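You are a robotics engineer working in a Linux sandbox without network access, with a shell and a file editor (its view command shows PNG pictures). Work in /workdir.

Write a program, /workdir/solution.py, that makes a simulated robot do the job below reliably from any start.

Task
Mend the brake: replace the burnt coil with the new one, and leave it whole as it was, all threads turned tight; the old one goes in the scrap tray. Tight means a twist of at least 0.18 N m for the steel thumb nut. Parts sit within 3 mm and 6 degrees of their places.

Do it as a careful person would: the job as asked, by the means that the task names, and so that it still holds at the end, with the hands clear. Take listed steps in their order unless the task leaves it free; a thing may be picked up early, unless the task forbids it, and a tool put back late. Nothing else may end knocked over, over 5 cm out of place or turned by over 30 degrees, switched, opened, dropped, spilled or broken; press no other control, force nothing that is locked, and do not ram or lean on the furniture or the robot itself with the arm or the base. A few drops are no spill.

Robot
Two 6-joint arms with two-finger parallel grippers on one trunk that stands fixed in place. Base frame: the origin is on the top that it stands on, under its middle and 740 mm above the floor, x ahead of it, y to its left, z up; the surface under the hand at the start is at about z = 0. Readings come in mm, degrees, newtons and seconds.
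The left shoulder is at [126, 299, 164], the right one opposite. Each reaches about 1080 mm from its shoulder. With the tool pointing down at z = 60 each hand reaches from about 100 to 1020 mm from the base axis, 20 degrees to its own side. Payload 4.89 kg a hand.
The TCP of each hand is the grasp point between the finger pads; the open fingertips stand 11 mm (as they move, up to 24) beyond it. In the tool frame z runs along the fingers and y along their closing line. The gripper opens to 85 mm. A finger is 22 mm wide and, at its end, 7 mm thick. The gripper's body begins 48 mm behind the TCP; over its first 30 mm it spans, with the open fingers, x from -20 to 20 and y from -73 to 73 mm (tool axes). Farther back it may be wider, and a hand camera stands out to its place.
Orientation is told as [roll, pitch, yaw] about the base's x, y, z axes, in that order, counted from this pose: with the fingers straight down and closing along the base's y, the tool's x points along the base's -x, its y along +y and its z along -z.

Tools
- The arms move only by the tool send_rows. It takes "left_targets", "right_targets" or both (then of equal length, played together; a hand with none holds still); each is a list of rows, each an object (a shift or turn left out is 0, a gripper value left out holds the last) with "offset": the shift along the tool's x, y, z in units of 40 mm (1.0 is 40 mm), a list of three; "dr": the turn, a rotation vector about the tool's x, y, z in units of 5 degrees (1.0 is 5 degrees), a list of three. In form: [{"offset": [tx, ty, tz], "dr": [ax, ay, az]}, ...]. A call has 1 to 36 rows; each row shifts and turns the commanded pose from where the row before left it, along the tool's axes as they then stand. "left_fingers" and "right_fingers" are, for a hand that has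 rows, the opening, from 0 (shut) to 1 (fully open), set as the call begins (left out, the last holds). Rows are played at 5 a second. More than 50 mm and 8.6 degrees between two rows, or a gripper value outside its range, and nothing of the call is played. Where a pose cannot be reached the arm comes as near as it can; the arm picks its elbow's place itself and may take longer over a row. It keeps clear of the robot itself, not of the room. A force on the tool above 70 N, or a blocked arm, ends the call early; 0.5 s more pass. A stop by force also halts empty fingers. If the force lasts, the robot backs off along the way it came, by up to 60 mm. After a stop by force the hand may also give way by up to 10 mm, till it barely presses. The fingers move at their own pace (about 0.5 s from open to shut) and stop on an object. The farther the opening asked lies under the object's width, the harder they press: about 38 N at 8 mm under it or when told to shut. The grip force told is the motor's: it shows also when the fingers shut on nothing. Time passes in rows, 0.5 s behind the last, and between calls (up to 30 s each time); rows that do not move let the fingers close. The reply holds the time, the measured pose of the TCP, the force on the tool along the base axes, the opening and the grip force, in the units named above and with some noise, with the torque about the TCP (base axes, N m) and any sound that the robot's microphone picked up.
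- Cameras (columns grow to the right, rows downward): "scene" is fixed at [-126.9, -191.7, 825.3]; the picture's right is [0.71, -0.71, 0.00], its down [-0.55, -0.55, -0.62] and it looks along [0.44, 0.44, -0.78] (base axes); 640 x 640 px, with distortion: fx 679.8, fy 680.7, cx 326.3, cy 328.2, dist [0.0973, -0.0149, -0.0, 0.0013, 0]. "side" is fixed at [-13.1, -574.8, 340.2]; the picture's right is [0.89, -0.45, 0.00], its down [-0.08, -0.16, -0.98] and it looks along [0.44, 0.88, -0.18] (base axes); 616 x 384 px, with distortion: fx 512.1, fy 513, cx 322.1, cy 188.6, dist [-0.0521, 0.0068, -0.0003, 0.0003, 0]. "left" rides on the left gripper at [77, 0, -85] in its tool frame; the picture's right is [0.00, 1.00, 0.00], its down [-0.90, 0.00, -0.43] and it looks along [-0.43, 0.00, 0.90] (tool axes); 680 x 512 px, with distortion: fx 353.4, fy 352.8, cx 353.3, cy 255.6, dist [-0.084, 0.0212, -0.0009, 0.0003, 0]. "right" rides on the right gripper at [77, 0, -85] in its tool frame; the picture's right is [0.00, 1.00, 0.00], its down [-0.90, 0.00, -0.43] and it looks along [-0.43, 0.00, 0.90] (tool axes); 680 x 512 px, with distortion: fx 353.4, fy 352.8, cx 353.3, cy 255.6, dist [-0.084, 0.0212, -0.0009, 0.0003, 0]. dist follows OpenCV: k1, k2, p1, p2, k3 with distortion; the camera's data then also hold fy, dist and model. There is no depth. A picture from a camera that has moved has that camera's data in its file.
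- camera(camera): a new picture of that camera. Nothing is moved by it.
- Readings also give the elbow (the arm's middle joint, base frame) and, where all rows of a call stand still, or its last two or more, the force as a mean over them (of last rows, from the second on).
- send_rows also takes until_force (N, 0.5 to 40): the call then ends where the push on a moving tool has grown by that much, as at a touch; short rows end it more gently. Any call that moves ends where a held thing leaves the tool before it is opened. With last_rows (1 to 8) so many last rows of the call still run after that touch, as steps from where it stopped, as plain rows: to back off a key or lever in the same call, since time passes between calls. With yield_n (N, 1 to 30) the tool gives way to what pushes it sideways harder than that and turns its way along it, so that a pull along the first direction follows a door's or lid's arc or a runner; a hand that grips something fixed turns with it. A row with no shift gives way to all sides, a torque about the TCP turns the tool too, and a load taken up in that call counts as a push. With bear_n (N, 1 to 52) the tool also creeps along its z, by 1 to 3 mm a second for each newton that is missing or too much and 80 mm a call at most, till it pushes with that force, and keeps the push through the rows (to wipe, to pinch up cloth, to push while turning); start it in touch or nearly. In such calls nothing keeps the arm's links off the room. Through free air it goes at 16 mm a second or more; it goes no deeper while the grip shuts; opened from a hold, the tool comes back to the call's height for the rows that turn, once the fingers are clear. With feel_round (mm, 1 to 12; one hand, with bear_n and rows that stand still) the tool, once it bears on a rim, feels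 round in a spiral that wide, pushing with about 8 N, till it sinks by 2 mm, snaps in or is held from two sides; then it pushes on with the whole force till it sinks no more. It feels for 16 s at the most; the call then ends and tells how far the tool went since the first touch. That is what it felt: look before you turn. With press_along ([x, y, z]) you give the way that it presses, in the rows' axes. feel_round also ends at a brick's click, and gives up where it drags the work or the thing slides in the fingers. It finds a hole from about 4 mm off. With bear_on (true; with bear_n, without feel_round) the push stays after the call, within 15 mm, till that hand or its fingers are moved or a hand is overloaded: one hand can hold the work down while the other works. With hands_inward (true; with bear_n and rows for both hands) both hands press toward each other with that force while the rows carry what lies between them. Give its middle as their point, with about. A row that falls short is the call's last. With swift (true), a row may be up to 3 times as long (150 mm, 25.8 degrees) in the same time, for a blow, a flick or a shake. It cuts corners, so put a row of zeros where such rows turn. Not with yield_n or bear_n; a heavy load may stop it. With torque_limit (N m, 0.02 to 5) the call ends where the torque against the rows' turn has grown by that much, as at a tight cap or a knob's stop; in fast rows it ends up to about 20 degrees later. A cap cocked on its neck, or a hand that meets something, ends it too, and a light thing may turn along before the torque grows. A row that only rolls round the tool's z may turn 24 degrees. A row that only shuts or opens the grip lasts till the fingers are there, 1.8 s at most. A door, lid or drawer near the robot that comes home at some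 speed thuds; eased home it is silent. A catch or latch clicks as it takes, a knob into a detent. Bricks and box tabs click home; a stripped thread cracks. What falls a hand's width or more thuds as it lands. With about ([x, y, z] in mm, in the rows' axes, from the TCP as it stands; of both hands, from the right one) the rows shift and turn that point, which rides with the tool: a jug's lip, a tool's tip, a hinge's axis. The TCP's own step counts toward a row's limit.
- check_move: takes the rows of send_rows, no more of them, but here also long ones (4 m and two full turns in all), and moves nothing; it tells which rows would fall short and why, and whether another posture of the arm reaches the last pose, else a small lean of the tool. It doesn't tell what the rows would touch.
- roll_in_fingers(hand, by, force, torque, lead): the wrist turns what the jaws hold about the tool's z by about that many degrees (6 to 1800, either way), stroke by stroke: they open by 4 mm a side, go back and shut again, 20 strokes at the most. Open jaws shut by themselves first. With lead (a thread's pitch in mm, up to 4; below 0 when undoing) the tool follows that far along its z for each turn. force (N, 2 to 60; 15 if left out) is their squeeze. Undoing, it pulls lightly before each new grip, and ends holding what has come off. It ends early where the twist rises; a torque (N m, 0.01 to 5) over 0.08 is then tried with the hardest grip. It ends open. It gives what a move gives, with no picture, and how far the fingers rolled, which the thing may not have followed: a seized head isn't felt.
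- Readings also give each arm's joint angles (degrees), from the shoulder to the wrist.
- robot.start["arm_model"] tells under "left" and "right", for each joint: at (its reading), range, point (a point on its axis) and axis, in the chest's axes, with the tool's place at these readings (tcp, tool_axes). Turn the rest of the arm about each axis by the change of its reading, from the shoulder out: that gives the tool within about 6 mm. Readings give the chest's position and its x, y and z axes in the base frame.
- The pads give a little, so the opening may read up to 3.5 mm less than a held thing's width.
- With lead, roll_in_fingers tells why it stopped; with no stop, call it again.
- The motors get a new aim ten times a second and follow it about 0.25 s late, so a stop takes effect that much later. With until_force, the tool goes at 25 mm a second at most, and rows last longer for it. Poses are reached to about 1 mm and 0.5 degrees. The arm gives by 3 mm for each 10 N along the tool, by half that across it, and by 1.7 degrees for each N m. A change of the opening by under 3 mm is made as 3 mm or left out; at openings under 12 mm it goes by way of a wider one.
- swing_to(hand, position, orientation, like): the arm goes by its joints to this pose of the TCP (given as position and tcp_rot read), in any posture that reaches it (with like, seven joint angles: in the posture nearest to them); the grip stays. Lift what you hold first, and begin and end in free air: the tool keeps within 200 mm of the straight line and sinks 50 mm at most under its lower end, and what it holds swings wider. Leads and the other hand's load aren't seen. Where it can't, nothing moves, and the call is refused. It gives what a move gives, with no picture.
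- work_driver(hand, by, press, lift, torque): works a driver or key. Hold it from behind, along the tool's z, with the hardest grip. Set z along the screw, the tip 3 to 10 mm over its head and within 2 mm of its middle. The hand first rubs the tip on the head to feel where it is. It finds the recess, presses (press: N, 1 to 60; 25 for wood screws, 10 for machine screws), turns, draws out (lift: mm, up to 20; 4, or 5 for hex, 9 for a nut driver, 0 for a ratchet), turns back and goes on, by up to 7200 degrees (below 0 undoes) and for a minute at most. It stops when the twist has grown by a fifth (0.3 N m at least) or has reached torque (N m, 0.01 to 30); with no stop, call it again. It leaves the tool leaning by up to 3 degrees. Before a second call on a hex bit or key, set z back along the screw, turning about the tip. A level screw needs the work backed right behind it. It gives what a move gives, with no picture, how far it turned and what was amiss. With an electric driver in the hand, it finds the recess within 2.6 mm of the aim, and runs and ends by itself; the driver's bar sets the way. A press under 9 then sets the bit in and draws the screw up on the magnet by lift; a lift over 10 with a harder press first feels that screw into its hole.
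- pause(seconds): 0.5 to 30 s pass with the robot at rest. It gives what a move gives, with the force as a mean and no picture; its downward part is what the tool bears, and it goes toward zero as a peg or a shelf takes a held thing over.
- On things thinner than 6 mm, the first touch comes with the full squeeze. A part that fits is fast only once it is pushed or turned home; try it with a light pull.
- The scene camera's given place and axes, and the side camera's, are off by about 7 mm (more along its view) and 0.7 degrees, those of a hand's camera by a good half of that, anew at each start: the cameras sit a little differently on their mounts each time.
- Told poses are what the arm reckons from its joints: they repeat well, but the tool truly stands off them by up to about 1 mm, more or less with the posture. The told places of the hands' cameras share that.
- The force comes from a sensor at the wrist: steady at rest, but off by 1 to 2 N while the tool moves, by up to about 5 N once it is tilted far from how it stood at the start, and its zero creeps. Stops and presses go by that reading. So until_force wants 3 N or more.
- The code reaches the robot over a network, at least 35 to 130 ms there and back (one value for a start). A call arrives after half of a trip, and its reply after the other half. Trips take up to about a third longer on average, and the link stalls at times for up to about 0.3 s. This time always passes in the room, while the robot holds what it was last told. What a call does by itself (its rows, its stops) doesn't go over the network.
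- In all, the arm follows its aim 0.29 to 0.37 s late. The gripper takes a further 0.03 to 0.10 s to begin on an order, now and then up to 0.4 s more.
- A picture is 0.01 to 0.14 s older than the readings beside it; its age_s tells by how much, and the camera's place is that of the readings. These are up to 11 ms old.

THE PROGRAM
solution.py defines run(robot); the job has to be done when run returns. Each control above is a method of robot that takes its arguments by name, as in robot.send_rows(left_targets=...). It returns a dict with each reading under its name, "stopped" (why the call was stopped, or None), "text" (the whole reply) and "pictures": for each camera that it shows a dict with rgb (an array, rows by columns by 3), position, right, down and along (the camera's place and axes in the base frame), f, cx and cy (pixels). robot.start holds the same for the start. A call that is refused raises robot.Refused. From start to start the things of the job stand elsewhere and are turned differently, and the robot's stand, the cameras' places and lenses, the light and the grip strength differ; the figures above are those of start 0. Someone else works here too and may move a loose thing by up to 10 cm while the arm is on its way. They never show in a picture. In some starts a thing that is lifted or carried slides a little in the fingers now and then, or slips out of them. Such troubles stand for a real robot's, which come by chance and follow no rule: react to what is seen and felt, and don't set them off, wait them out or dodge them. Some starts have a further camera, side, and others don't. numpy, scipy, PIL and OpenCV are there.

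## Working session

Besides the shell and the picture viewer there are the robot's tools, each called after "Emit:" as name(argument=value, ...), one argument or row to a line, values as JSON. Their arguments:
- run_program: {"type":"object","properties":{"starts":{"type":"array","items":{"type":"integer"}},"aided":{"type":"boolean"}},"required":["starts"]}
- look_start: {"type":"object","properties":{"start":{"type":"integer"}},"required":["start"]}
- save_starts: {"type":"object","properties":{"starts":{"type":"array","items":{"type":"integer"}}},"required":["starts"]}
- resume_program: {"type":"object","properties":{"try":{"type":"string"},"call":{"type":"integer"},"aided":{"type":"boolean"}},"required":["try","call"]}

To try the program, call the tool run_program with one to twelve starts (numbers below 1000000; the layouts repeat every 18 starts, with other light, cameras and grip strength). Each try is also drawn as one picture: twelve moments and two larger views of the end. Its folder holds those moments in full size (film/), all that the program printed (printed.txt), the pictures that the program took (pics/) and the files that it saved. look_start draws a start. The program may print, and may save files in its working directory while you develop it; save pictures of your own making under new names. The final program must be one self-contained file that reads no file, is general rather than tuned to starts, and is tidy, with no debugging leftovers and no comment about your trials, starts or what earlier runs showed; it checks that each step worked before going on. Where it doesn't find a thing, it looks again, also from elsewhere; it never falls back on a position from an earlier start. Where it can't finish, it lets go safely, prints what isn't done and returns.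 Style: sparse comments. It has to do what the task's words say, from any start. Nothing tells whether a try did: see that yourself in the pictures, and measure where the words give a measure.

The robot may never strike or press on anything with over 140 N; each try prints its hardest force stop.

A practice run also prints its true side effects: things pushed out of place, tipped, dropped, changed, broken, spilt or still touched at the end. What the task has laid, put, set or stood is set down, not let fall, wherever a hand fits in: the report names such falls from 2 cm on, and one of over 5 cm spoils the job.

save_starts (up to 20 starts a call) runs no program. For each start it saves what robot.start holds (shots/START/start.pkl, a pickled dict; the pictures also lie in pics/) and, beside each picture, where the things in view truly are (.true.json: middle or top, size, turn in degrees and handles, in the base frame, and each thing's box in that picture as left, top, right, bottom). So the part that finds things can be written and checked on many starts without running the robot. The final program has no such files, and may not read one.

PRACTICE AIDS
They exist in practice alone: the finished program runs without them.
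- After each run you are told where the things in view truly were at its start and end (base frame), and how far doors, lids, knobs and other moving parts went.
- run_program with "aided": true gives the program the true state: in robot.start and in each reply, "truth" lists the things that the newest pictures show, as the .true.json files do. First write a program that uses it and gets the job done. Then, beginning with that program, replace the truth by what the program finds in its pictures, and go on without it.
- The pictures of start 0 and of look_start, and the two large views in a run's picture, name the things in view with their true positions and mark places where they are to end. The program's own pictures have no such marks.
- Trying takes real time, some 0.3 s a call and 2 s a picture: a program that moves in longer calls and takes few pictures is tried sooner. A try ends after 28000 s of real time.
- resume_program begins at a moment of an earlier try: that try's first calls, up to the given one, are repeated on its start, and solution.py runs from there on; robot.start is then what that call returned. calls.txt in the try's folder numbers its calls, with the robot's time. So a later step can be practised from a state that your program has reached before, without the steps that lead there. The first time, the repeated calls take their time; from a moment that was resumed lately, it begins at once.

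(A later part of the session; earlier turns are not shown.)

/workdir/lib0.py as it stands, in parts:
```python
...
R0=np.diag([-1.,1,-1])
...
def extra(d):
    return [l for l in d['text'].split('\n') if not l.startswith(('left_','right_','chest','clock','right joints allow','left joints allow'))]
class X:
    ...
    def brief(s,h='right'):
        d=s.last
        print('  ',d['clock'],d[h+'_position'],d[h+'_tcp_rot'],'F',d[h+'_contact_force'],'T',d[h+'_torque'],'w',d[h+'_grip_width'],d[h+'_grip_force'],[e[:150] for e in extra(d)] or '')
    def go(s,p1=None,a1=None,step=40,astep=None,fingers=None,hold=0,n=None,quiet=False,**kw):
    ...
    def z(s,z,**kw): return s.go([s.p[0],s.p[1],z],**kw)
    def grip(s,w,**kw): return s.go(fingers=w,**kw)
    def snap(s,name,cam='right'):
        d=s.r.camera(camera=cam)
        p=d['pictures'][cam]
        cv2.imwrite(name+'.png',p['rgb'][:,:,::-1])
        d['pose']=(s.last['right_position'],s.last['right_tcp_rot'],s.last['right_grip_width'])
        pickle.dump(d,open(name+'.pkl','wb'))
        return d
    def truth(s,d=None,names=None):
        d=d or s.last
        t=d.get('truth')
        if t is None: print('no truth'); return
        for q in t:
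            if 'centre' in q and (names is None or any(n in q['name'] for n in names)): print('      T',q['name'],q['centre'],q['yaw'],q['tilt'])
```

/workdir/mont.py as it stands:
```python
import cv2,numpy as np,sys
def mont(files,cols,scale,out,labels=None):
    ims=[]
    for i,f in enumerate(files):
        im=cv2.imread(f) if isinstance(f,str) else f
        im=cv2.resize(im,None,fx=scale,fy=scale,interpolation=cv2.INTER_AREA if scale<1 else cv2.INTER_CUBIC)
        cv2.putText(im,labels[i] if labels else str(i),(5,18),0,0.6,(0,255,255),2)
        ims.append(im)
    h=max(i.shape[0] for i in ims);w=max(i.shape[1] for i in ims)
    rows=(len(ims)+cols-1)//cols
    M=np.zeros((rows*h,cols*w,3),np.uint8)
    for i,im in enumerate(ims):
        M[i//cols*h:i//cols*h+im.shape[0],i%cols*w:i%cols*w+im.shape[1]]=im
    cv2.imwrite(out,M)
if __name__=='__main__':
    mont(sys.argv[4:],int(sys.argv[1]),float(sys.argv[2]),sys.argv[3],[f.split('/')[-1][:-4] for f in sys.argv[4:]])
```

```bash
cd /workdir; cd $(ls -d runs/* | tail -1); pwd; grep -E "  T [a-z]|stop|touch|force" printed.txt | cut -c1-160 | head -24; tail -45 printed.txt | head -24 | cut -c1-200
```

```text
/workdir/runs/007_start0
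   310.8 [225.3, 200.7, 52.1] [-0.2, 0.1, 90.3] F [0.0, -0.4, -2.7] T [0.03, -0.01, 0.02] w 46.4 37.3 ["stopped in row 14 (right hand): the force on the tool ch
      T new coil [226.0, 200.0, 35.0] -16.0 0
      T steel coil shell [330.0, -100.0, 17.0] -90.0 0
   328.1 [225.6, 199.8, 55.1] [-0.2, 0.1, 90.3] F [-0.3, 0.0, -1.6] T [-0.01, -0.05, 0.02] w 56.8 37.7 ["stopped in row 10 (right hand): the force on the tool c
      T steel coil shell [226.0, 201.0, 37.0] -90.0 0
   344.2 [225.1, 200.2, 74.6] [-0.1, 0.0, 90.3] F [0.4, -0.3, 0.5] T [0.06, 0.06, 0.01] w 53.9 37.5 ["stopped in row 8 (right hand): the force on the tool chang
      T lined brake disc [225.0, 200.0, 60.0] -90.0 0
   357.3 [225.0, 200.0, 111.5] [-0.2, -0.1, 90.3] F [-0.1, 0.0, 0.6] T [-0.03, -0.03, 0.01] w 24.1 37.6 ["stopped in row 4 (right hand): the force on the tool c
      T orange brake bridge [225.0, 210.0, 91.0] -95.0 0
   372.8 [225.1, 144.7, 121.2] [0.0, -0.1, -135.3] F [-0.3, 0.0, 1.1] T [0.03, -0.04, 0.01] w 25.2 37.8 ["stopped in row 3 (right hand): the force on the tool c
      T steel thumb nut [121.0, 170.0, 8.0] -76.0 0
      T steel thumb nut [225.0, 145.0, 104.0] 29.0 0
      T steel thumb nut [121.0, 170.0, 8.0] -76.0 0
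      T steel thumb nut [225.0, 144.0, 104.0] 60.0 0
      T steel thumb nut [121.0, 170.0, 8.0] -76.0 0
      T steel thumb nut [198.0, 97.0, 13.0] -15.0 153
      T steel thumb nut [121.0, 170.0, 8.0] -76.0 0
      T steel thumb nut [198.0, 97.0, 13.0] -15.0 153
      T steel thumb nut [121.0, 170.0, 8.0] -76.0 0
      T steel thumb nut [198.0, 97.0, 13.0] -15.0 153
      T steel thumb nut [121.0, 170.0, 8.0] -76.0 0
      T steel thumb nut [198.0, 97.0, 13.0] -15.0 153
      T steel thumb nut [121.0, 170.0, 8.0] -76.0 0
      T steel thumb nut [198.0, 97.0, 13.0] -15.0 153
      T steel thumb nut [121.0, 170.0, 8.0] -76.0 0
      T steel thumb nut [225.0, 144.0, 104.0] 60.0 0
   382.8 [225.3, 145.2, 121.2] [-0.2, 0.1, -135.0] F [0.6, 0.5, 3.2] T [0.12, 0.02, -0.01] w 0.0 27.4 
   387.0 [224.8, 145.2, 118.8] [-0.3, 0.0, -105.4] F [-1.1, -0.4, 3.2] T [0.06, -0.06, 0.0] w 0.0 27.6 
      T steel thumb nut [121.0, 170.0, 8.0] -76.0 0
      T steel thumb nut [198.0, 97.0, 13.0] -15.0 153
   393.4 [224.9, 145.3, 117.8] [0.0, -0.1, -135.0] F [-0.1, 0.0, -0.5] T [0.01, -0.01, 0.0] w 0.0 30.2 
   397.1 [225.2, 144.9, 117.1] [0.2, -0.1, -104.9] F [0.1, -0.3, 0.0] T [0.04, 0.0, 0.01] w 0.0 30.2 
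      T steel thumb nut [121.0, 170.0, 8.0] -76.0 0
      T steel thumb nut [198.0, 97.0, 13.0] -15.0 153
   403.5 [225.0, 145.2, 116.4] [0.2, -0.1, -134.9] F [0.3, -0.4, 0.0] T [0.05, 0.03, 0.0] w 0.0 30.7 
   407.2 [225.4, 144.8, 115.4] [-0.1, 0.0, -104.8] F [0.0, -0.1, -0.3] T [0.02, 0.01, 0.01] w 0.0 30.8 
      T steel thumb nut [121.0, 170.0, 8.0] -76.0 0
      T steel thumb nut [198.0, 97.0, 13.0] -15.0 153
   413.8 [225.5, 145.0, 115.1] [0.1, -0.1, -135.0] F [0.0, 0.0, -0.3] T [0.0, 0.0, -0.01] w 0.0 30.4 
   417.5 [225.4, 144.9, 114.0] [-0.1, -0.2, -104.9] F [-0.9, 0.2, 0.1] T [-0.02, -0.14, 0.0] w 0.0 30.8 
      T steel thumb nut [121.0, 170.0, 8.0] -76.0 0
      T steel thumb nut [198.0, 97.0, 13.0] -15.0 153
   424.1 [225.4, 144.8, 113.7] [0.0, 0.0, -134.9] F [-0.3, -0.3, 0.5] T [0.04, -0.04, 0.0] w 0.0 30.5 
   427.8 [225.1, 145.0, 112.1] [0.1, -0.1, -104.9] F [0.5, -0.5, -0.4] T [0.07, 0.06, 0.0] w 0.0 30.3 
      T steel thumb nut [121.0, 170.0, 8.0] -76.0 0
      T steel thumb nut [198.0, 97.0, 13.0] -15.0 153
   434.4 [225.0, 144.8, 112.2] [0.1, 0.1, -134.8] F [-0.4, 0.1, -0.6] T [0.0, -0.06, 0.01] w 0.0 30.3 
   438.1 [225.4, 144.5, 111.1] [-0.2, -0.1, -104.9] F [0.6, -0.1, -0.2] T [0.03, 0.09, 0.01] w 0.0 30.6 
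```

```bash
cd /workdir
python3 -c "
import cv2,numpy as np
from mont import mont
def c(f,x,y,w=110,h=100): return cv2.imread('runs/'+f+'.png')[y-h//2:y+h//2,x-w//2:x+w//2]
mont([c('006_start0/c3',235,285),c('006_start0/c3',355,285),c('006_start0/c22',235,260),c('006_start0/c22',355,230),c('006_start0/c12',355,260),c('006_start0/c8',355,280),c('006_start0/c0',355,330,110,120),c('007_start0/d7',355,180),c('007_start0/d7',355,440)],3,4,'v/a.png')
"
```

```text
(no output)
```

View /workdir/v/a.png

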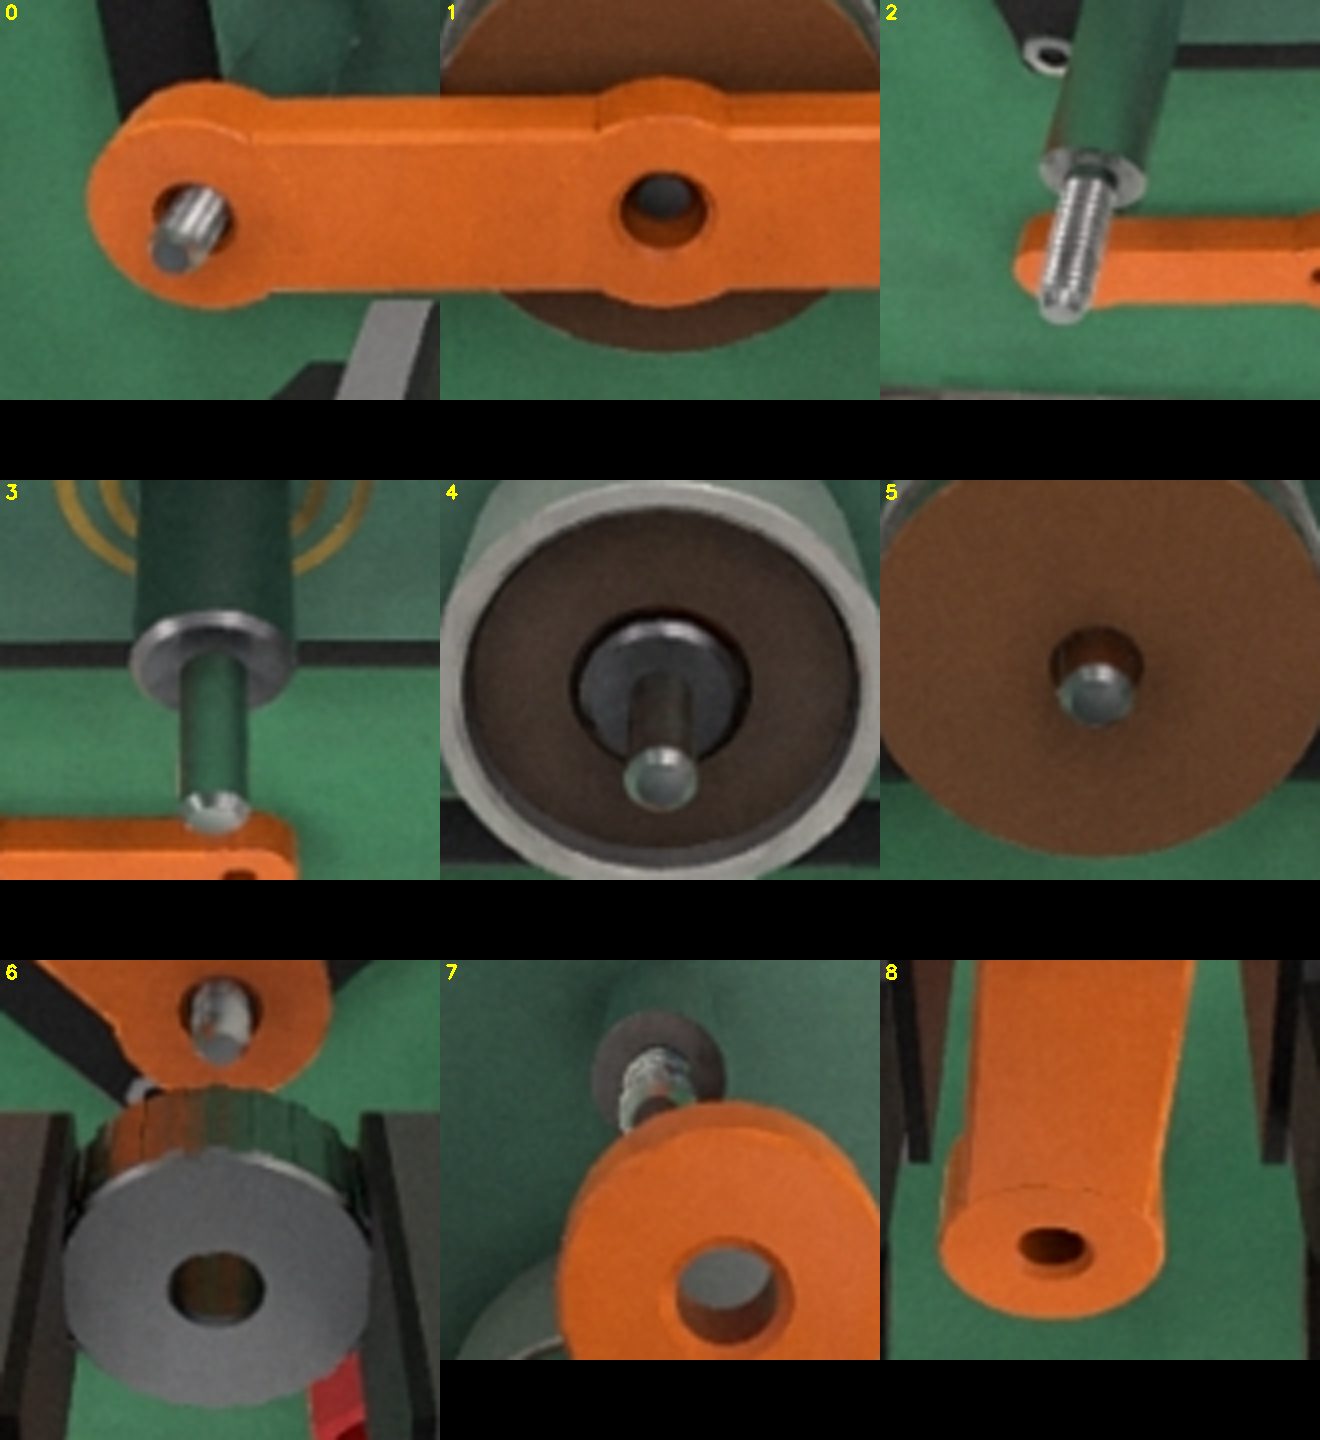

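```bash
cd /workdir
cat > vis0.py <<'E'
import numpy as np, cv2, pickle
from scipy.spatial.transform import Rotation as Rot
from scipy.optimize import least_squares
from scipy.ndimage import map_coordinates
class V:
    def __init__(s,f,delta=np.zeros(6)):
        d=pickle.load(open(f,'rb')); p=d['pictures']['right']; s.d=d; s.p=p; s.rgb=p['rgb']
        s.R0=Rot.from_matrix(np.array([p['right'],p['down'],p['along']]).T).as_matrix(); s.t0=np.array(p['position']); s.set(delta)
    def set(s,d):
        s.R=s.R0@Rot.from_rotvec(np.radians(d[3:])).as_matrix(); s.t=s.t0+s.R0@d[:3]
    def proj(s,P):
        q=(np.asarray(P,float)-s.t)@s.R; x=q[...,0]/q[...,2]; y=q[...,1]/q[...,2]; k1,k2,p1,p2,k3=s.p['dist']; r=x*x+y*y
        g=1+r*(k1+r*(k2+r*k3))
        return np.stack([s.p['f']*(x*g+2*p1*x*y+p2*(r+2*x*x))+s.p['cx'],s.p['fy']*(y*g+p1*(r+2*y*y)+2*p2*x*y)+s.p['cy']],-1)
    def rect(s,c,z,half,res):
        g=np.arange(-half[0],half[0]+1e-6,res);h=np.arange(-half[1],half[1]+1e-6,res)
        X,Y=np.meshgrid(g,h,indexing='ij')
        uv=s.proj(np.stack([X+c[0],Y+c[1],np.full_like(X,z)],-1)).astype(np.float32)
        return cv2.remap(s.rgb,uv[...,0],uv[...,1],cv2.INTER_CUBIC)
def blob(v,P,r,dark):
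    uv=v.proj(P); g=v.rgb.astype(float).mean(2)
    for it in range(6):
        yy,xx=np.mgrid[int(uv[1])-r-1:int(uv[1])+r+2,int(uv[0])-r-1:int(uv[0])+r+2]
        m=np.hypot(xx-uv[0],yy-uv[1])<r; a=g[yy,xx]
        t=(np.percentile(a[m],5)+np.percentile(a[m],95))/2
        w=np.clip(((t-a) if dark else (a-t))/15+.5,0,1)*m
        uv=np.array([(w*xx).sum(),(w*yy).sum()])/w.sum()
    return uv
E
cat > t1.py <<'E'
from vis0 import *
vs=[V(f'runs/002_start0/{n}.pkl') for n in ['a0','a1','a2','a3','a4']]
pts=np.array([[225,145,94],[225,255,94],[225-46,200-86,8],[225-46,200+86,8],[225+46,200-86,8],[225+46,200+86,8]],float)
obs=[]
use={0:[0,1,2,3,4],1:[0,1,2,3],2:[0,1,2,4,3],3:[0,1,3,5,2],4:[0,1,2,3,4,5]}
for i,v in enumerate(vs):
    for j in use[i]:
        dist=np.linalg.norm(pts[j]-v.t); r=int(353/dist*(8 if j<2 else 8.5))
        obs.append((i,j,blob(v,pts[j],r,j<2)))
def res(x):
    P=x[6:].reshape(-1,3)
    for v in vs: v.set(x[:6])
    return np.concatenate([vs[i].proj(P[j])-uv for i,j,uv in obs]+[(P[:2,2]-94)*3])
r=least_squares(res,np.r_[np.zeros(6),pts.ravel()],loss='soft_l1',f_scale=.3)
np.set_printoptions(precision=2,suppress=True)
print(r.x[:6]);print(r.x[6:].reshape(-1,3));print(np.abs(res(r.x)).round(1))
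np.save('d0.npy',r.x[:6])
from mont import mont
d=r.x[:6]
def R(f,c,z,half=(35,35)):
    im=V('runs/'+f+'.pkl',d).rect(c,z,half,0.2)[:,:,::-1].copy()
    for k in range(0,im.shape[1],25): cv2.line(im,(k,im.shape[0]//2-3),(k,im.shape[0]//2+3),(255,255,0),1)
    for k in range(0,im.shape[0],25): cv2.line(im,(im.shape[1]//2-3,k),(im.shape[1]//2+3,k),(255,255,0),1)
    return im
mont([R('002_start0/a2',(225,145),94),R('006_start0/c2',(225,145),78),R('006_start0/c2',(225,200),78),R('006_start0/c7',(225,200),66),R('006_start0/c11',(225,200),54),R('006_start0/c15',(225,200),50),R('002_start0/a0',(303,309),30),R('002_start0/a1',(185,120),8)],4,1,'v/a.png')
E
python3 t1.py
```

```text
[ 0.56 -2.45  6.97  0.2  -0.31 -0.09]
[[224.61 145.97  93.99]
 [224.23 254.95  93.99]
 [178.08 114.26  12.88]
 [177.02 286.75  10.05]
 [275.89 113.42  -9.49]
 [269.73 286.7   13.8 ]]
[0.2 0.2 0.2 0.3 0.1 0.7 0.5 0.1 0.  5.7 0.9 0.1 0.  0.1 0.8 0.  0.1 1.1
 0.  0.6 0.  0.1 0.8 0.3 0.  0.1 0.1 1.4 0.3 0.2 0.1 0.2 0.2 0.  0.1 0.
 0.  0.  0.1 0.2 0.3 0.1 0.2 0.1 0.3 0.2 3.2 0.9 0.  0.1 0.  0. ]
```

View /workdir/v/a.png

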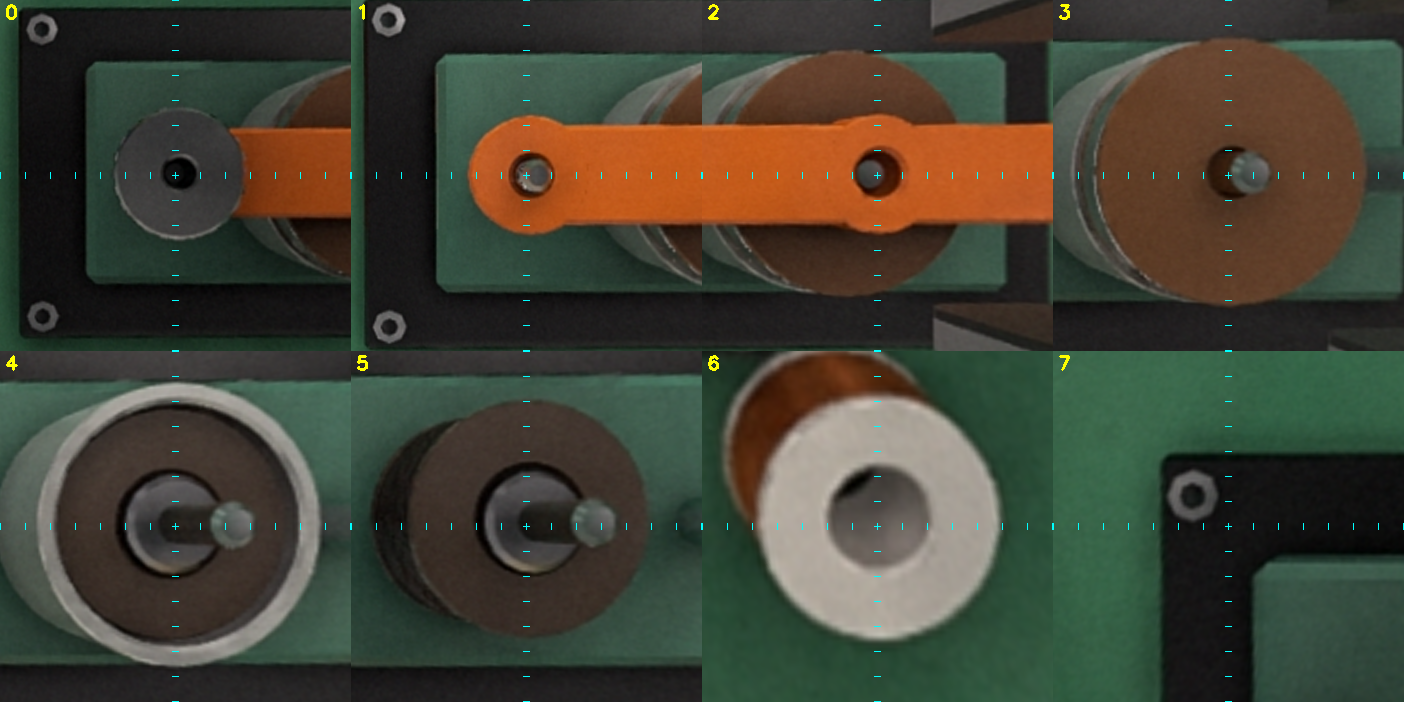

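```bash
cd /workdir; cat > t2.py <<'E'
from vis0 import *
np.set_printoptions(precision=2,suppress=True,linewidth=150)
def prep(v):
    f=cv2.GaussianBlur(v.rgb.astype(np.float32),(0,0),0.7)
    v.gx=cv2.Sobel(f,-1,1,0,ksize=3)/8; v.gy=cv2.Sobel(f,-1,0,1,ksize=3)/8
def edges(v,P,T,reach):
    uv=v.proj(P); t=v.proj(P+.1*T)-uv; t/=np.linalg.norm(t,axis=1)[:,None]; n=np.stack([t[:,1],-t[:,0]],1)
    s=np.arange(-reach,reach+.01,.25); q=(uv[:,None]+s[None,:,None]*n[:,None]).astype(np.float32)
    a=cv2.remap(v.gx,q[...,0],q[...,1],cv2.INTER_CUBIC);b=cv2.remap(v.gy,q[...,0],q[...,1],cv2.INTER_CUBIC)
    g=np.linalg.norm(a*n[:,None,0:1]+b*n[:,None,1:2],axis=2)
    pk=np.zeros_like(g,bool); pk[:,1:-1]=(g[:,1:-1]>=g[:,2:])&(g[:,1:-1]>g[:,:-2])
    k=np.argmax(pk*g*np.exp(-.5*(s/reach)**2),1).clip(1,len(s)-2); i=np.arange(len(k))
    off=.5*(g[i,k-1]-g[i,k+1])/np.minimum(g[i,k-1]-2*g[i,k]+g[i,k+1],-1e-6)
    ok=pk[i,k]&(g[i,k]>4)&(uv[:,0]>8)&(uv[:,0]<672)&(uv[:,1]>8)&(uv[:,1]<504)&((uv[:,1]<300)|(abs(uv[:,0]-353)<70))
    return uv+n*(s[k]+.25*off.clip(-1,1))[:,None],n,ok*np.minimum(g[i,k]/12,1)
def circ(c,r,n=32):
    a=np.arange(n)*2*np.pi/n
    return np.c_[c[0]+r*np.cos(a),c[1]+r*np.sin(a),np.full(n,c[2])],np.c_[-np.sin(a),np.cos(a),0*a]
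def wall(a,b,z0,z1,cam,n=24):
    a=np.array(a,float);b=np.array(b,float);t=(b-a)/np.linalg.norm(b-a);o=np.array([t[1],-t[0]])
    P=a+(b-a)*np.linspace(.04,.96,n)[:,None]; z=z0 if (cam[:2]-a)@o>0 else z1
    return np.c_[P,np.full(n,z)],np.tile(np.r_[t,0],(n,1))
par=dict(d0=0,d1=-2,d2=3,d3=0,d4=0,d5=0,x=225,y=200,sx=47,sy=87,sz=8,sr=5,si=2.4,pz=6,px=55,py=95,nr=12.7,ni=3.5,ny=55,nz=94,
 bw=10,br=12,bh=4.3,bc=5,dr=27,dz=66,so=28.5,sn=25,cr=24,ci=10.5,kr=24,ki=10.3,kx=303,ky=309,pr=3.5,ptz=73,cx=225,cy=200,g1=16,g2=10,ax=225,ay=200,bx=225,by=200)
names=list(par)
R2='runs/002_start0/';R6='runs/006_start0/'
L=[(R2+n,'full') for n in ['a0','a1','a2','a3','a4']]+[(R6+'c2','bridge'),(R6+'c3','bridge'),(R6+'c7','disc'),(R6+'c8','disc'),(R6+'c11','shell'),(R6+'c12','shell'),(R6+'c15','coil'),(R6+'c16','coil')]+[(R6+n,'bare') for n in ['c19','c20','c21','c22']]
vs=[V(f+'.pkl') for f,k in L]
for v in vs: prep(v)
def model(p,k,v):
    x,y=p['x'],p['y'];M=[]
    for i in(-1,1):
        for j in(-1,1):
            M+=[circ((x+i*p['sx'],y+j*p['sy'],p['sz']),p['sr'],16),circ((x+i*p['sx'],y+j*p['sy'],p['sz']),p['si'],12)]
    C=[(x-p['px'],y-p['py']),(x+p['px'],y-p['py']),(x+p['px'],y+p['py']),(x-p['px'],y+p['py'])]
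    M+=[wall(C[i],C[(i+1)%4],0,p['pz'],v.t0) for i in range(4)]
    if k=='full':
        for j in(-1,1): M+=[circ((x,y+j*p['ny'],p['nz']),p['nr']),circ((x,y+j*p['ny'],p['nz']),p['ni'],16)]
        M+=[circ((p['kx'],p['ky'],30),p['kr']),circ((p['kx'],p['ky'],30),p['ki'])]
    if k=='bridge':
        for j in(-1,1): M+=[circ((x,y+j*55,78),p['bh']),wall((x+p['bw'],y+j*27-14),(x+p['bw'],y+j*27+14),68,78,v.t0),wall((x-p['bw'],y+j*27+14),(x-p['bw'],y+j*27-14),68,78,v.t0)]
        M+=[circ((x,y,78),p['bc'])]
    if k=='disc': M+=[circ((p['ax'],p['ay'],66),p['dr'],64)]
    if k in('disc','shell','coil','bare'): M+=[circ((x,y,p['ptz']),p['pr'],16)]
    if k=='shell': M+=[circ((p['bx'],p['by'],54),p['so'],64),circ((p['bx'],p['by'],54),p['sn'],64)]
    if k=='coil': M+=[circ((p['cx'],p['cy'],50),p['cr'],64),circ((p['cx'],p['cy'],50),p['ci'],32)]
    return np.vstack([m[0] for m in M]),np.vstack([m[1] for m in M])
x=np.array(list(par.values()),float);x0=x.copy()
sig=np.array([5.]*len(x));
for n in('nz',): sig[names.index(n)]=.02
for reach in(6,4,3,2,2,1.5):
    p=dict(zip(names,x));E=[]
    for v,(f,k) in zip(vs,L): v.set(x[:6]);E.append(edges(v,*model(p,k,v),reach))
    def res(x):
        p=dict(zip(names,x));o=[]
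        for v,(f,k),(e,n,w) in zip(vs,L,E): v.set(x[:6]);o.append(((v.proj(model(p,k,v)[0])-e)*n).sum(1)*w)
        return np.concatenate(o+[(x-x0)/sig])
    r=least_squares(res,x,loss='cauchy',f_scale=reach/5,max_nfev=8);x=r.x
print({n:round(float(a),2) for n,a in zip(names,x)});a=np.abs(r.fun);print(np.median(a[a>0]))
np.save('d0.npy',x[:6])
p=dict(zip(names,x));ims=[]
for i in(1,2,16):
    v=vs[i];im=cv2.resize(v.rgb[:,:,::-1],None,fx=2,fy=2,interpolation=cv2.INTER_CUBIC)
    for u in v.proj(model(p,L[i][1],v)[0]): cv2.circle(im,tuple(np.int32((u*2+.5)*16)),8,(0,255,255),-1,cv2.LINE_AA,4)
    ims.append(im[100:820,380:1100])
cv2.imwrite('v/a.png',np.hstack(ims[:2]))
E
time python3 t2.py
```

```text
{'d0': 0.75, 'd1': -2.42, 'd2': 6.02, 'd3': 0.23, 'd4': -0.37, 'd5': 0.09, 'x': 224.47, 'y': 200.56, 'sx': 46.88, 'sy': 86.71, 'sz': 10.82, 'sr': 4.81, 'si': 2.41, 'pz': 7.38, 'px': 54.59, 'py': 94.56, 'nr': 13.35, 'ni': 3.23, 'ny': 54.81, 'nz': 94.0, 'bw': 9.63, 'br': 12.0, 'bh': 4.37, 'bc': 4.64, 'dr': 26.91, 'dz': 66.0, 'so': 28.45, 'sn': 24.41, 'cr': 24.12, 'ci': 9.03, 'kr': 24.18, 'ki': 10.38, 'kx': 301.73, 'ky': 309.28, 'pr': 3.91, 'ptz': 73.12, 'cx': 223.48, 'cy': 200.33, 'g1': 16.0, 'g2': 10.0, 'ax': 224.34, 'ay': 200.51, 'bx': 224.6, 'by': 200.62}
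0.276148766909446
real	0m19.708s
user	0m23.977s
sys	0m0.310s
```

View /workdir/v/a.png

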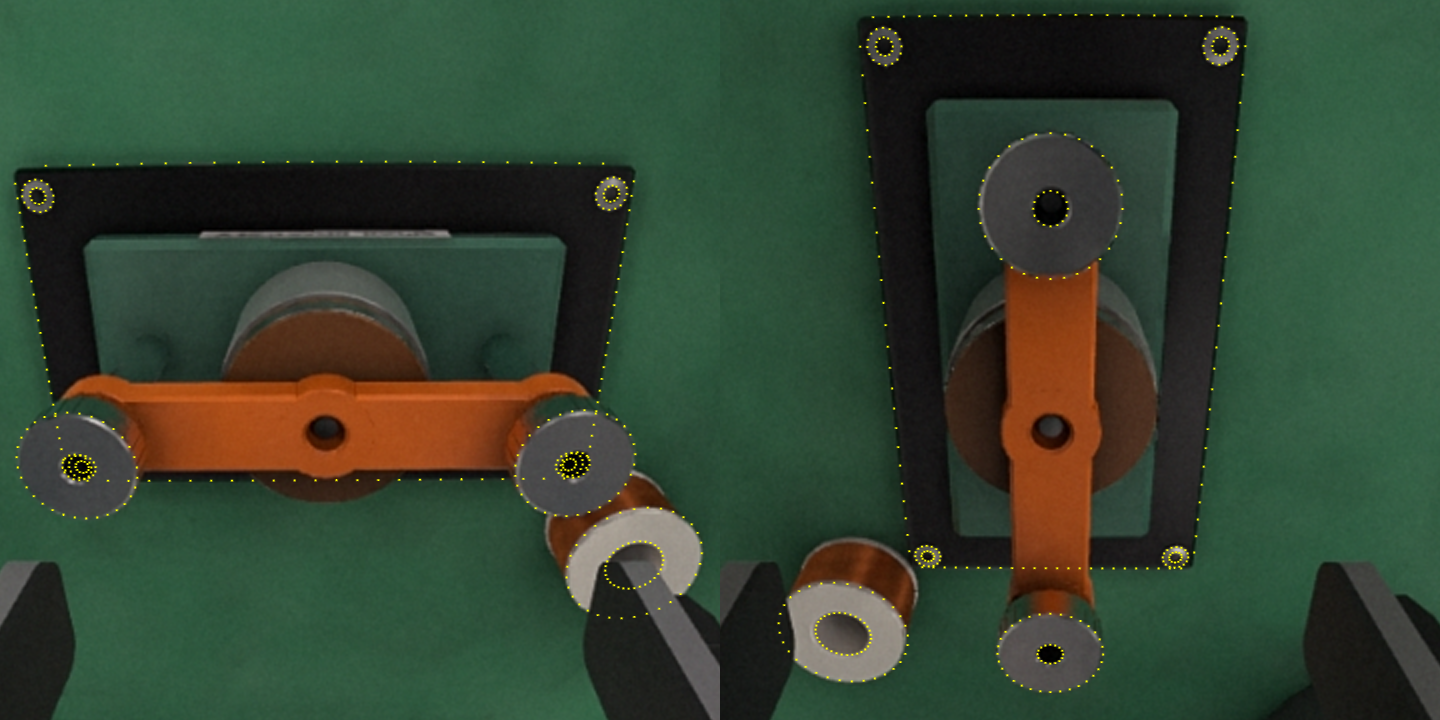

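```bash
cd /workdir
cat lib0.py > solution.py; cat >> solution.py <<'E'
def run(robot):
    x=X(robot)
    for P,yaw in (([480,560,480],0),([250,790,540],60),([-50,800,560],120),([-292,652,560],165)):
        try:
            x.last=d=robot.swing_to(hand='left',position=P,orientation=[0,0,yaw]); print(d['clock'],d['left_joint angles'],d['left_elbow'],extra(d))
        except robot.Refused as e: print('refused',e)
        if yaw==60: x.snap('l0','left')
    x.go([380,-100,350]); x.go([270,-100,310],[0,25,0]); x.snap('s0'); x.go([270,250,310]); x.snap('s1')
    x.go([200,50,200],[0,0,90]); 
    x.go([125,-5,150],fingers=40); x.z(104.5)
    for sgn,n in((1,6),(-1,8)):
        print(robot.check_move(right_targets=[{'dr':[0,0,-sgn*23/5]}]*n)['text'][:400])
    x.grip(0)
    x.go(None,115)
    T=[]
    for i in range(45):
        d=x.go(None,x.a[2]-2,hold=3,quiet=True); T.append((round(d['right_tcp_rot'][2],1),d['right_torque'][2]))
        if extra(d): print(extra(d))
    print(T); x.brief(); x.truth(x.snap('t'),['nut'])
    x.grip(40); x.go(None,-100); x.snap('s2','scene'); x.z(150)
    x.go([125,50,150],0); x.snap('u')
    x.go([200,150,150],90); x.go([116,256,150]); x.z(60); x.snap('s3','scene')
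E
```

```text
(no output)
```

Emit:
run_program(
  starts=[13],
  aided=true,
)

```text
start 13: the program ran to its end; ended at 102 s after 73 calls; force stops 0; side effects: none; picture: runs/008_start13/film.png
truly, at the start (base frame, mm): spool brake body middle [125.0, 50.0, 43.0], turned -90.0 degrees; new coil middle [116.0, 256.0, 15.0], turned 14.0 degrees; steel coil shell middle [125.0, 50.0, 37.0], turned -90.0 degrees; lined brake disc middle [125.0, 50.0, 60.0], turned -90.0 degrees; orange brake bridge middle [125.0, 50.0, 73.0], turned -90.0 degrees; steel thumb nut middle [125.0, 105.0, 86.0], turned -90.0 degrees; steel thumb nut middle [125.0, -5.0, 86.0], turned -90.0 degrees; scrap tray top [129.0, -256.0, 4.0], turned -80.0 degrees; leaflet middle [462.0, 103.0, 133.0], turned -81.0 degrees
truly, at the end (base frame, mm): spool brake body middle [125.0, 50.0, 43.0], turned -90.0 degrees; new coil middle [116.0, 256.0, 15.0], turned 14.0 degrees; steel coil shell middle [125.0, 50.0, 37.0], turned -90.0 degrees; lined brake disc middle [125.0, 50.0, 60.0], turned -90.0 degrees; orange brake bridge middle [125.0, 50.0, 73.0], turned -90.0 degrees; steel thumb nut middle [125.0, 105.0, 86.0], turned -90.0 degrees; steel thumb nut middle [125.0, -5.0, 86.0], turned -114.0 degrees; scrap tray top [129.0, -256.0, 4.0], turned -80.0 degrees; leaflet middle [462.0, 103.0, 133.0], turned -81.0 degrees
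-6.1] [97.1, 380.1, 585.9] []
6.5 [-165.5, -3.8, 0.0, 60.6, 56.6, 89.6, -0.4] [88.9, 420.0, 587.9] []
   8.3 [379.7, -100.0, 350.2] [-0.1, -0.2, 0.0] F [0.0, -0.1, -0.1] T [0.03, -0.02, 0.0] w 85.2 0.0 
   9.9 [269.5, -100.6, 310.5] [0.2, 24.8, 0.0] F [0.4, 1.5, -0.5] T [-0.13, 0.06, 0.09] w 85.2 0.1 
   13.3 [270.4, 249.2, 309.8] [0.2, 24.8, 0.0] F [0.3, 0.9, -0.8] T [-0.07, 0.07, 0.06] w 85.2 0.0 
   17.3 [200.4, 49.7, 200.5] [-0.2, -0.1, 90.0] F [0.0, 0.0, -0.1] T [0.02, 0.04, 0.02] w 85.2 0.1 
   18.5 [125.2, -5.0, 149.5] [-0.2, -0.1, 89.9] F [0.0, 0.0, -0.2] T [0.02, 0.04, 0.01] w 40.3 0.2 
   19.5 [125.6, -4.6, 104.4] [-0.1, -0.1, 89.9] F [0.0, -0.1, 0.1] T [0.03, 0.03, 0.01] w 40.3 0.0 
every row is in reach
every row is in reach
   20.7 [125.1, -4.6, 104.7] [0.0, -0.1, 89.9] F [-2.1, -1.1, 2.1] T [0.1, 0.15, -0.03] w 26.4 44.2 
   21.7 [125.0, -4.8, 104.7] [0.0, -0.1, 115.2] F [-0.9, -0.5, 0.7] T [0.05, -0.03, 0.04] w 26.4 43.9 
[(113.3, 0.05), (111.2, 0.01), (109.2, 0.04), (107.0, 0.02), (105.2, 0.03), (103.3, 0.02), (101.2, 0.04), (99.2, 0.05), (97.1, 0.01), (95.2, 0.05), (93.2, 0.09), (91.3, 0.08), (89.4, 0.12), (87.2, 0.01), (85.3, 0.05), (83.1, 0.07), (81.3, -0.02), (79.5, 0.27), (77.2, 0.22), (75.3, 0.02), (73.4, 0.16), (71.1, 0.18), (69.0, 0.14), (67.1, 0.12), (65.1, 0.22), (63.3, 0.07), (61.5, 0.06), (59.3, 0.34), (57.6, 0.32), (55.3, 0.2), (53.7, 0.33), (51.6, 0.27), (49.5, 0.23), (47.5, 0.4), (45.6, 0.2), (43.4, 0.18), (41.5, 0.38), (39.3, 0.13), (37.5, 0.24), (35.1, 0.12), (33.3, 0.19), (31.3, 0.14), (29.3, 0.21), (27.1, 0.1), (25.0, -0.03)]
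   87.5 [124.9, -4.9, 104.0] [0.1, 0.3, 25.0] F [0.1, -1.2, 0.2] T [0.25, 0.21, -0.03] w 25.7 43.4 
      T steel thumb nut [125.0, 105.0, 86.0] -90.0 0
      T steel thumb nut [125.0, -5.0, 86.0] -114.0 0
   89.5 [124.9, -4.8, 103.9] [-0.3, 0.1, 24.9] F [-0.1, -0.2, 0.0] T [0.07, 0.02, 0.01] w 40.3 0.1 
   91.3 [125.0, -4.7, 104.1] [-0.1, 0.0, -100.3] F [0.0, -0.2, -0.3] T [0.03, 0.0, 0.01] w 40.3 0.1 
   92.4 [124.8, -5.1, 150.0] [-0.1, 0.0, -100.1] F [0.0, -0.3, -0.3] T [0.04, 0.03, 0.0] w 40.3 0.1 
   95.7 [125.2, 50.0, 150.0] [-0.3, -0.1, 0.2] F [-0.2, -0.6, -0.3] T [0.08, 0.0, 0.01] w 40.3 0.1 
   98.8 [200.4, 149.7, 150.3] [0.0, 0.2, 89.8] F [-0.1, -0.3, -0.2] T [0.04, -0.02, 0.01] w 40.3 0.1 
   100.2 [115.8, 256.1, 149.3] [-0.1, 0.2, 90.2] F [0.1, -0.1, -0.2] T [0.06, 0.02, 0.06] w 40.3 0.1 
   101.5 [116.3, 256.4, 59.8] [0.0, 0.1, 90.2] F [-0.2, -0.1, 0.2] T [0.02, -0.02, 0.01] w 40.3 0.0
```

```bash
cd /workdir; cd $(ls -d runs/* | tail -1); pwd; head -14 printed.txt | cut -c1-420; python3 ../../mont.py 3 0.7 ../../v/a.png s0.png s1.png l0.png s2.png s3.png u.png
```

```text
/workdir/runs/008_start13
1.2 [-36.0, -6.4, 0.0, 76.1, 70.0, 89.9, -36.0] [26.1, 386.8, 585.9] []
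3.1 [-81.7, -6.4, 0.0, 66.5, 60.3, 90.0, -21.7] [60.0, 371.8, 586.0] []
4.9 [-126.0, -7.3, 0.0, 63.8, 56.4, 90.0, -6.1] [97.1, 380.1, 585.9] []
6.5 [-165.5, -3.8, 0.0, 60.6, 56.6, 89.6, -0.4] [88.9, 420.0, 587.9] []
   8.3 [379.7, -100.0, 350.2] [-0.1, -0.2, 0.0] F [0.0, -0.1, -0.1] T [0.03, -0.02, 0.0] w 85.2 0.0 
   9.9 [269.5, -100.6, 310.5] [0.2, 24.8, 0.0] F [0.4, 1.5, -0.5] T [-0.13, 0.06, 0.09] w 85.2 0.1 
   13.3 [270.4, 249.2, 309.8] [0.2, 24.8, 0.0] F [0.3, 0.9, -0.8] T [-0.07, 0.07, 0.06] w 85.2 0.0 
   17.3 [200.4, 49.7, 200.5] [-0.2, -0.1, 90.0] F [0.0, 0.0, -0.1] T [0.02, 0.04, 0.02] w 85.2 0.1 
   18.5 [125.2, -5.0, 149.5] [-0.2, -0.1, 89.9] F [0.0, 0.0, -0.2] T [0.02, 0.04, 0.01] w 40.3 0.2 
   19.5 [125.6, -4.6, 104.4] [-0.1, -0.1, 89.9] F [0.0, -0.1, 0.1] T [0.03, 0.03, 0.01] w 40.3 0.0 
every row is in reach
every row is in reach
   20.7 [125.1, -4.6, 104.7] [0.0, -0.1, 89.9] F [-2.1, -1.1, 2.1] T [0.1, 0.15, -0.03] w 26.4 44.2 
   21.7 [125.0, -4.8, 104.7] [0.0, -0.1, 115.2] F [-0.9, -0.5, 0.7] T [0.05, -0.03, 0.04] w 26.4 43.9 
```

View /workdir/v/a.png

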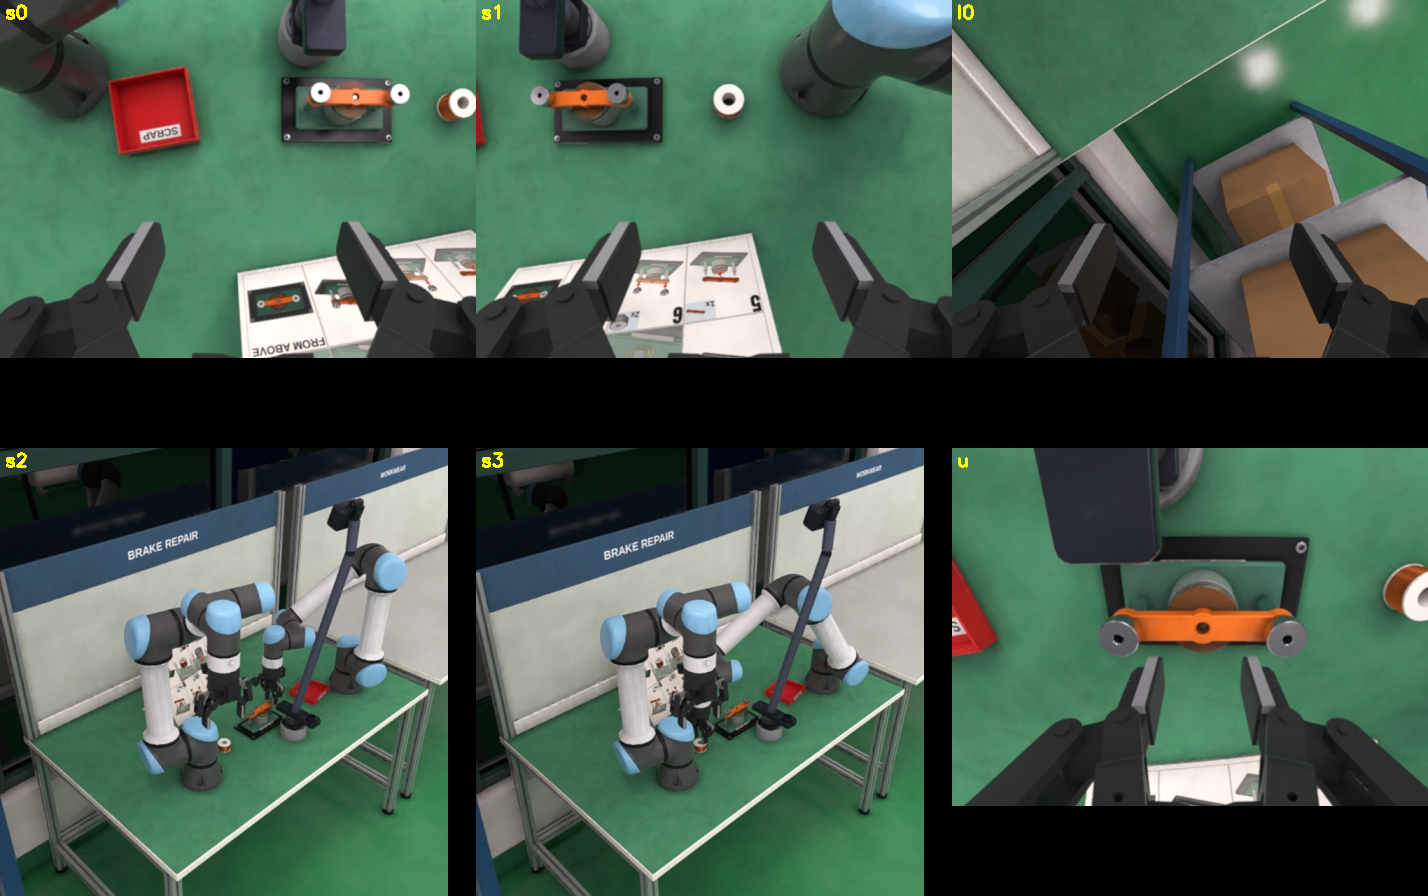

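```bash
cd /workdir
cat lib0.py > solution.py; cat >> solution.py <<'E'
def run(robot):
    x=X(robot)
    x.last=d=robot.swing_to(hand='left',position=[250,790,540],orientation=[0,0,60])
    x.go([300,100,300],quiet=True);x.go([225,200,150],quiet=True)
    N=[q['centre'] for q in x.snap('t')['truth'] if 'nut' in q['name']]
    def ny(i): return [q['yaw'] for q in x.snap('t')['truth'] if 'nut' in q['name'] and abs(q['centre'][1]-N[i][1])<5]
    x.go([*N[0][:2],150],180,fingers=40,quiet=True); x.z(104.5,quiet=True)
    x.grip(0); x.go(None,220,quiet=True)
    for lim in (.06,.1,.14,.18,.22,.26,.3,.35,.4,.5):
        x.grip(36,quiet=True); x.grip(0,quiet=True); a=x.a[2]
        d=x.go(None,a-36,astep=1,torque_limit=lim,quiet=True); x.a[:2]=0
        print(lim,round(a-x.a[2],1),d['right_torque'][2],ny(0),extra(d)[:1] and extra(d)[0][:130])
    x.grip(40,quiet=True); x.z(150,quiet=True); x.go([*N[1][:2],150],90,quiet=True); x.z(104.5,quiet=True)
    x.grip(0); x.go(None,130,quiet=True)
    for t in(.2,.3,.45):
        d=robot.roll_in_fingers(hand='right',by=180,force=30,torque=t,lead=1); print(d['clock'],extra(d),ny(1))
E
```

```text
(no output)
```

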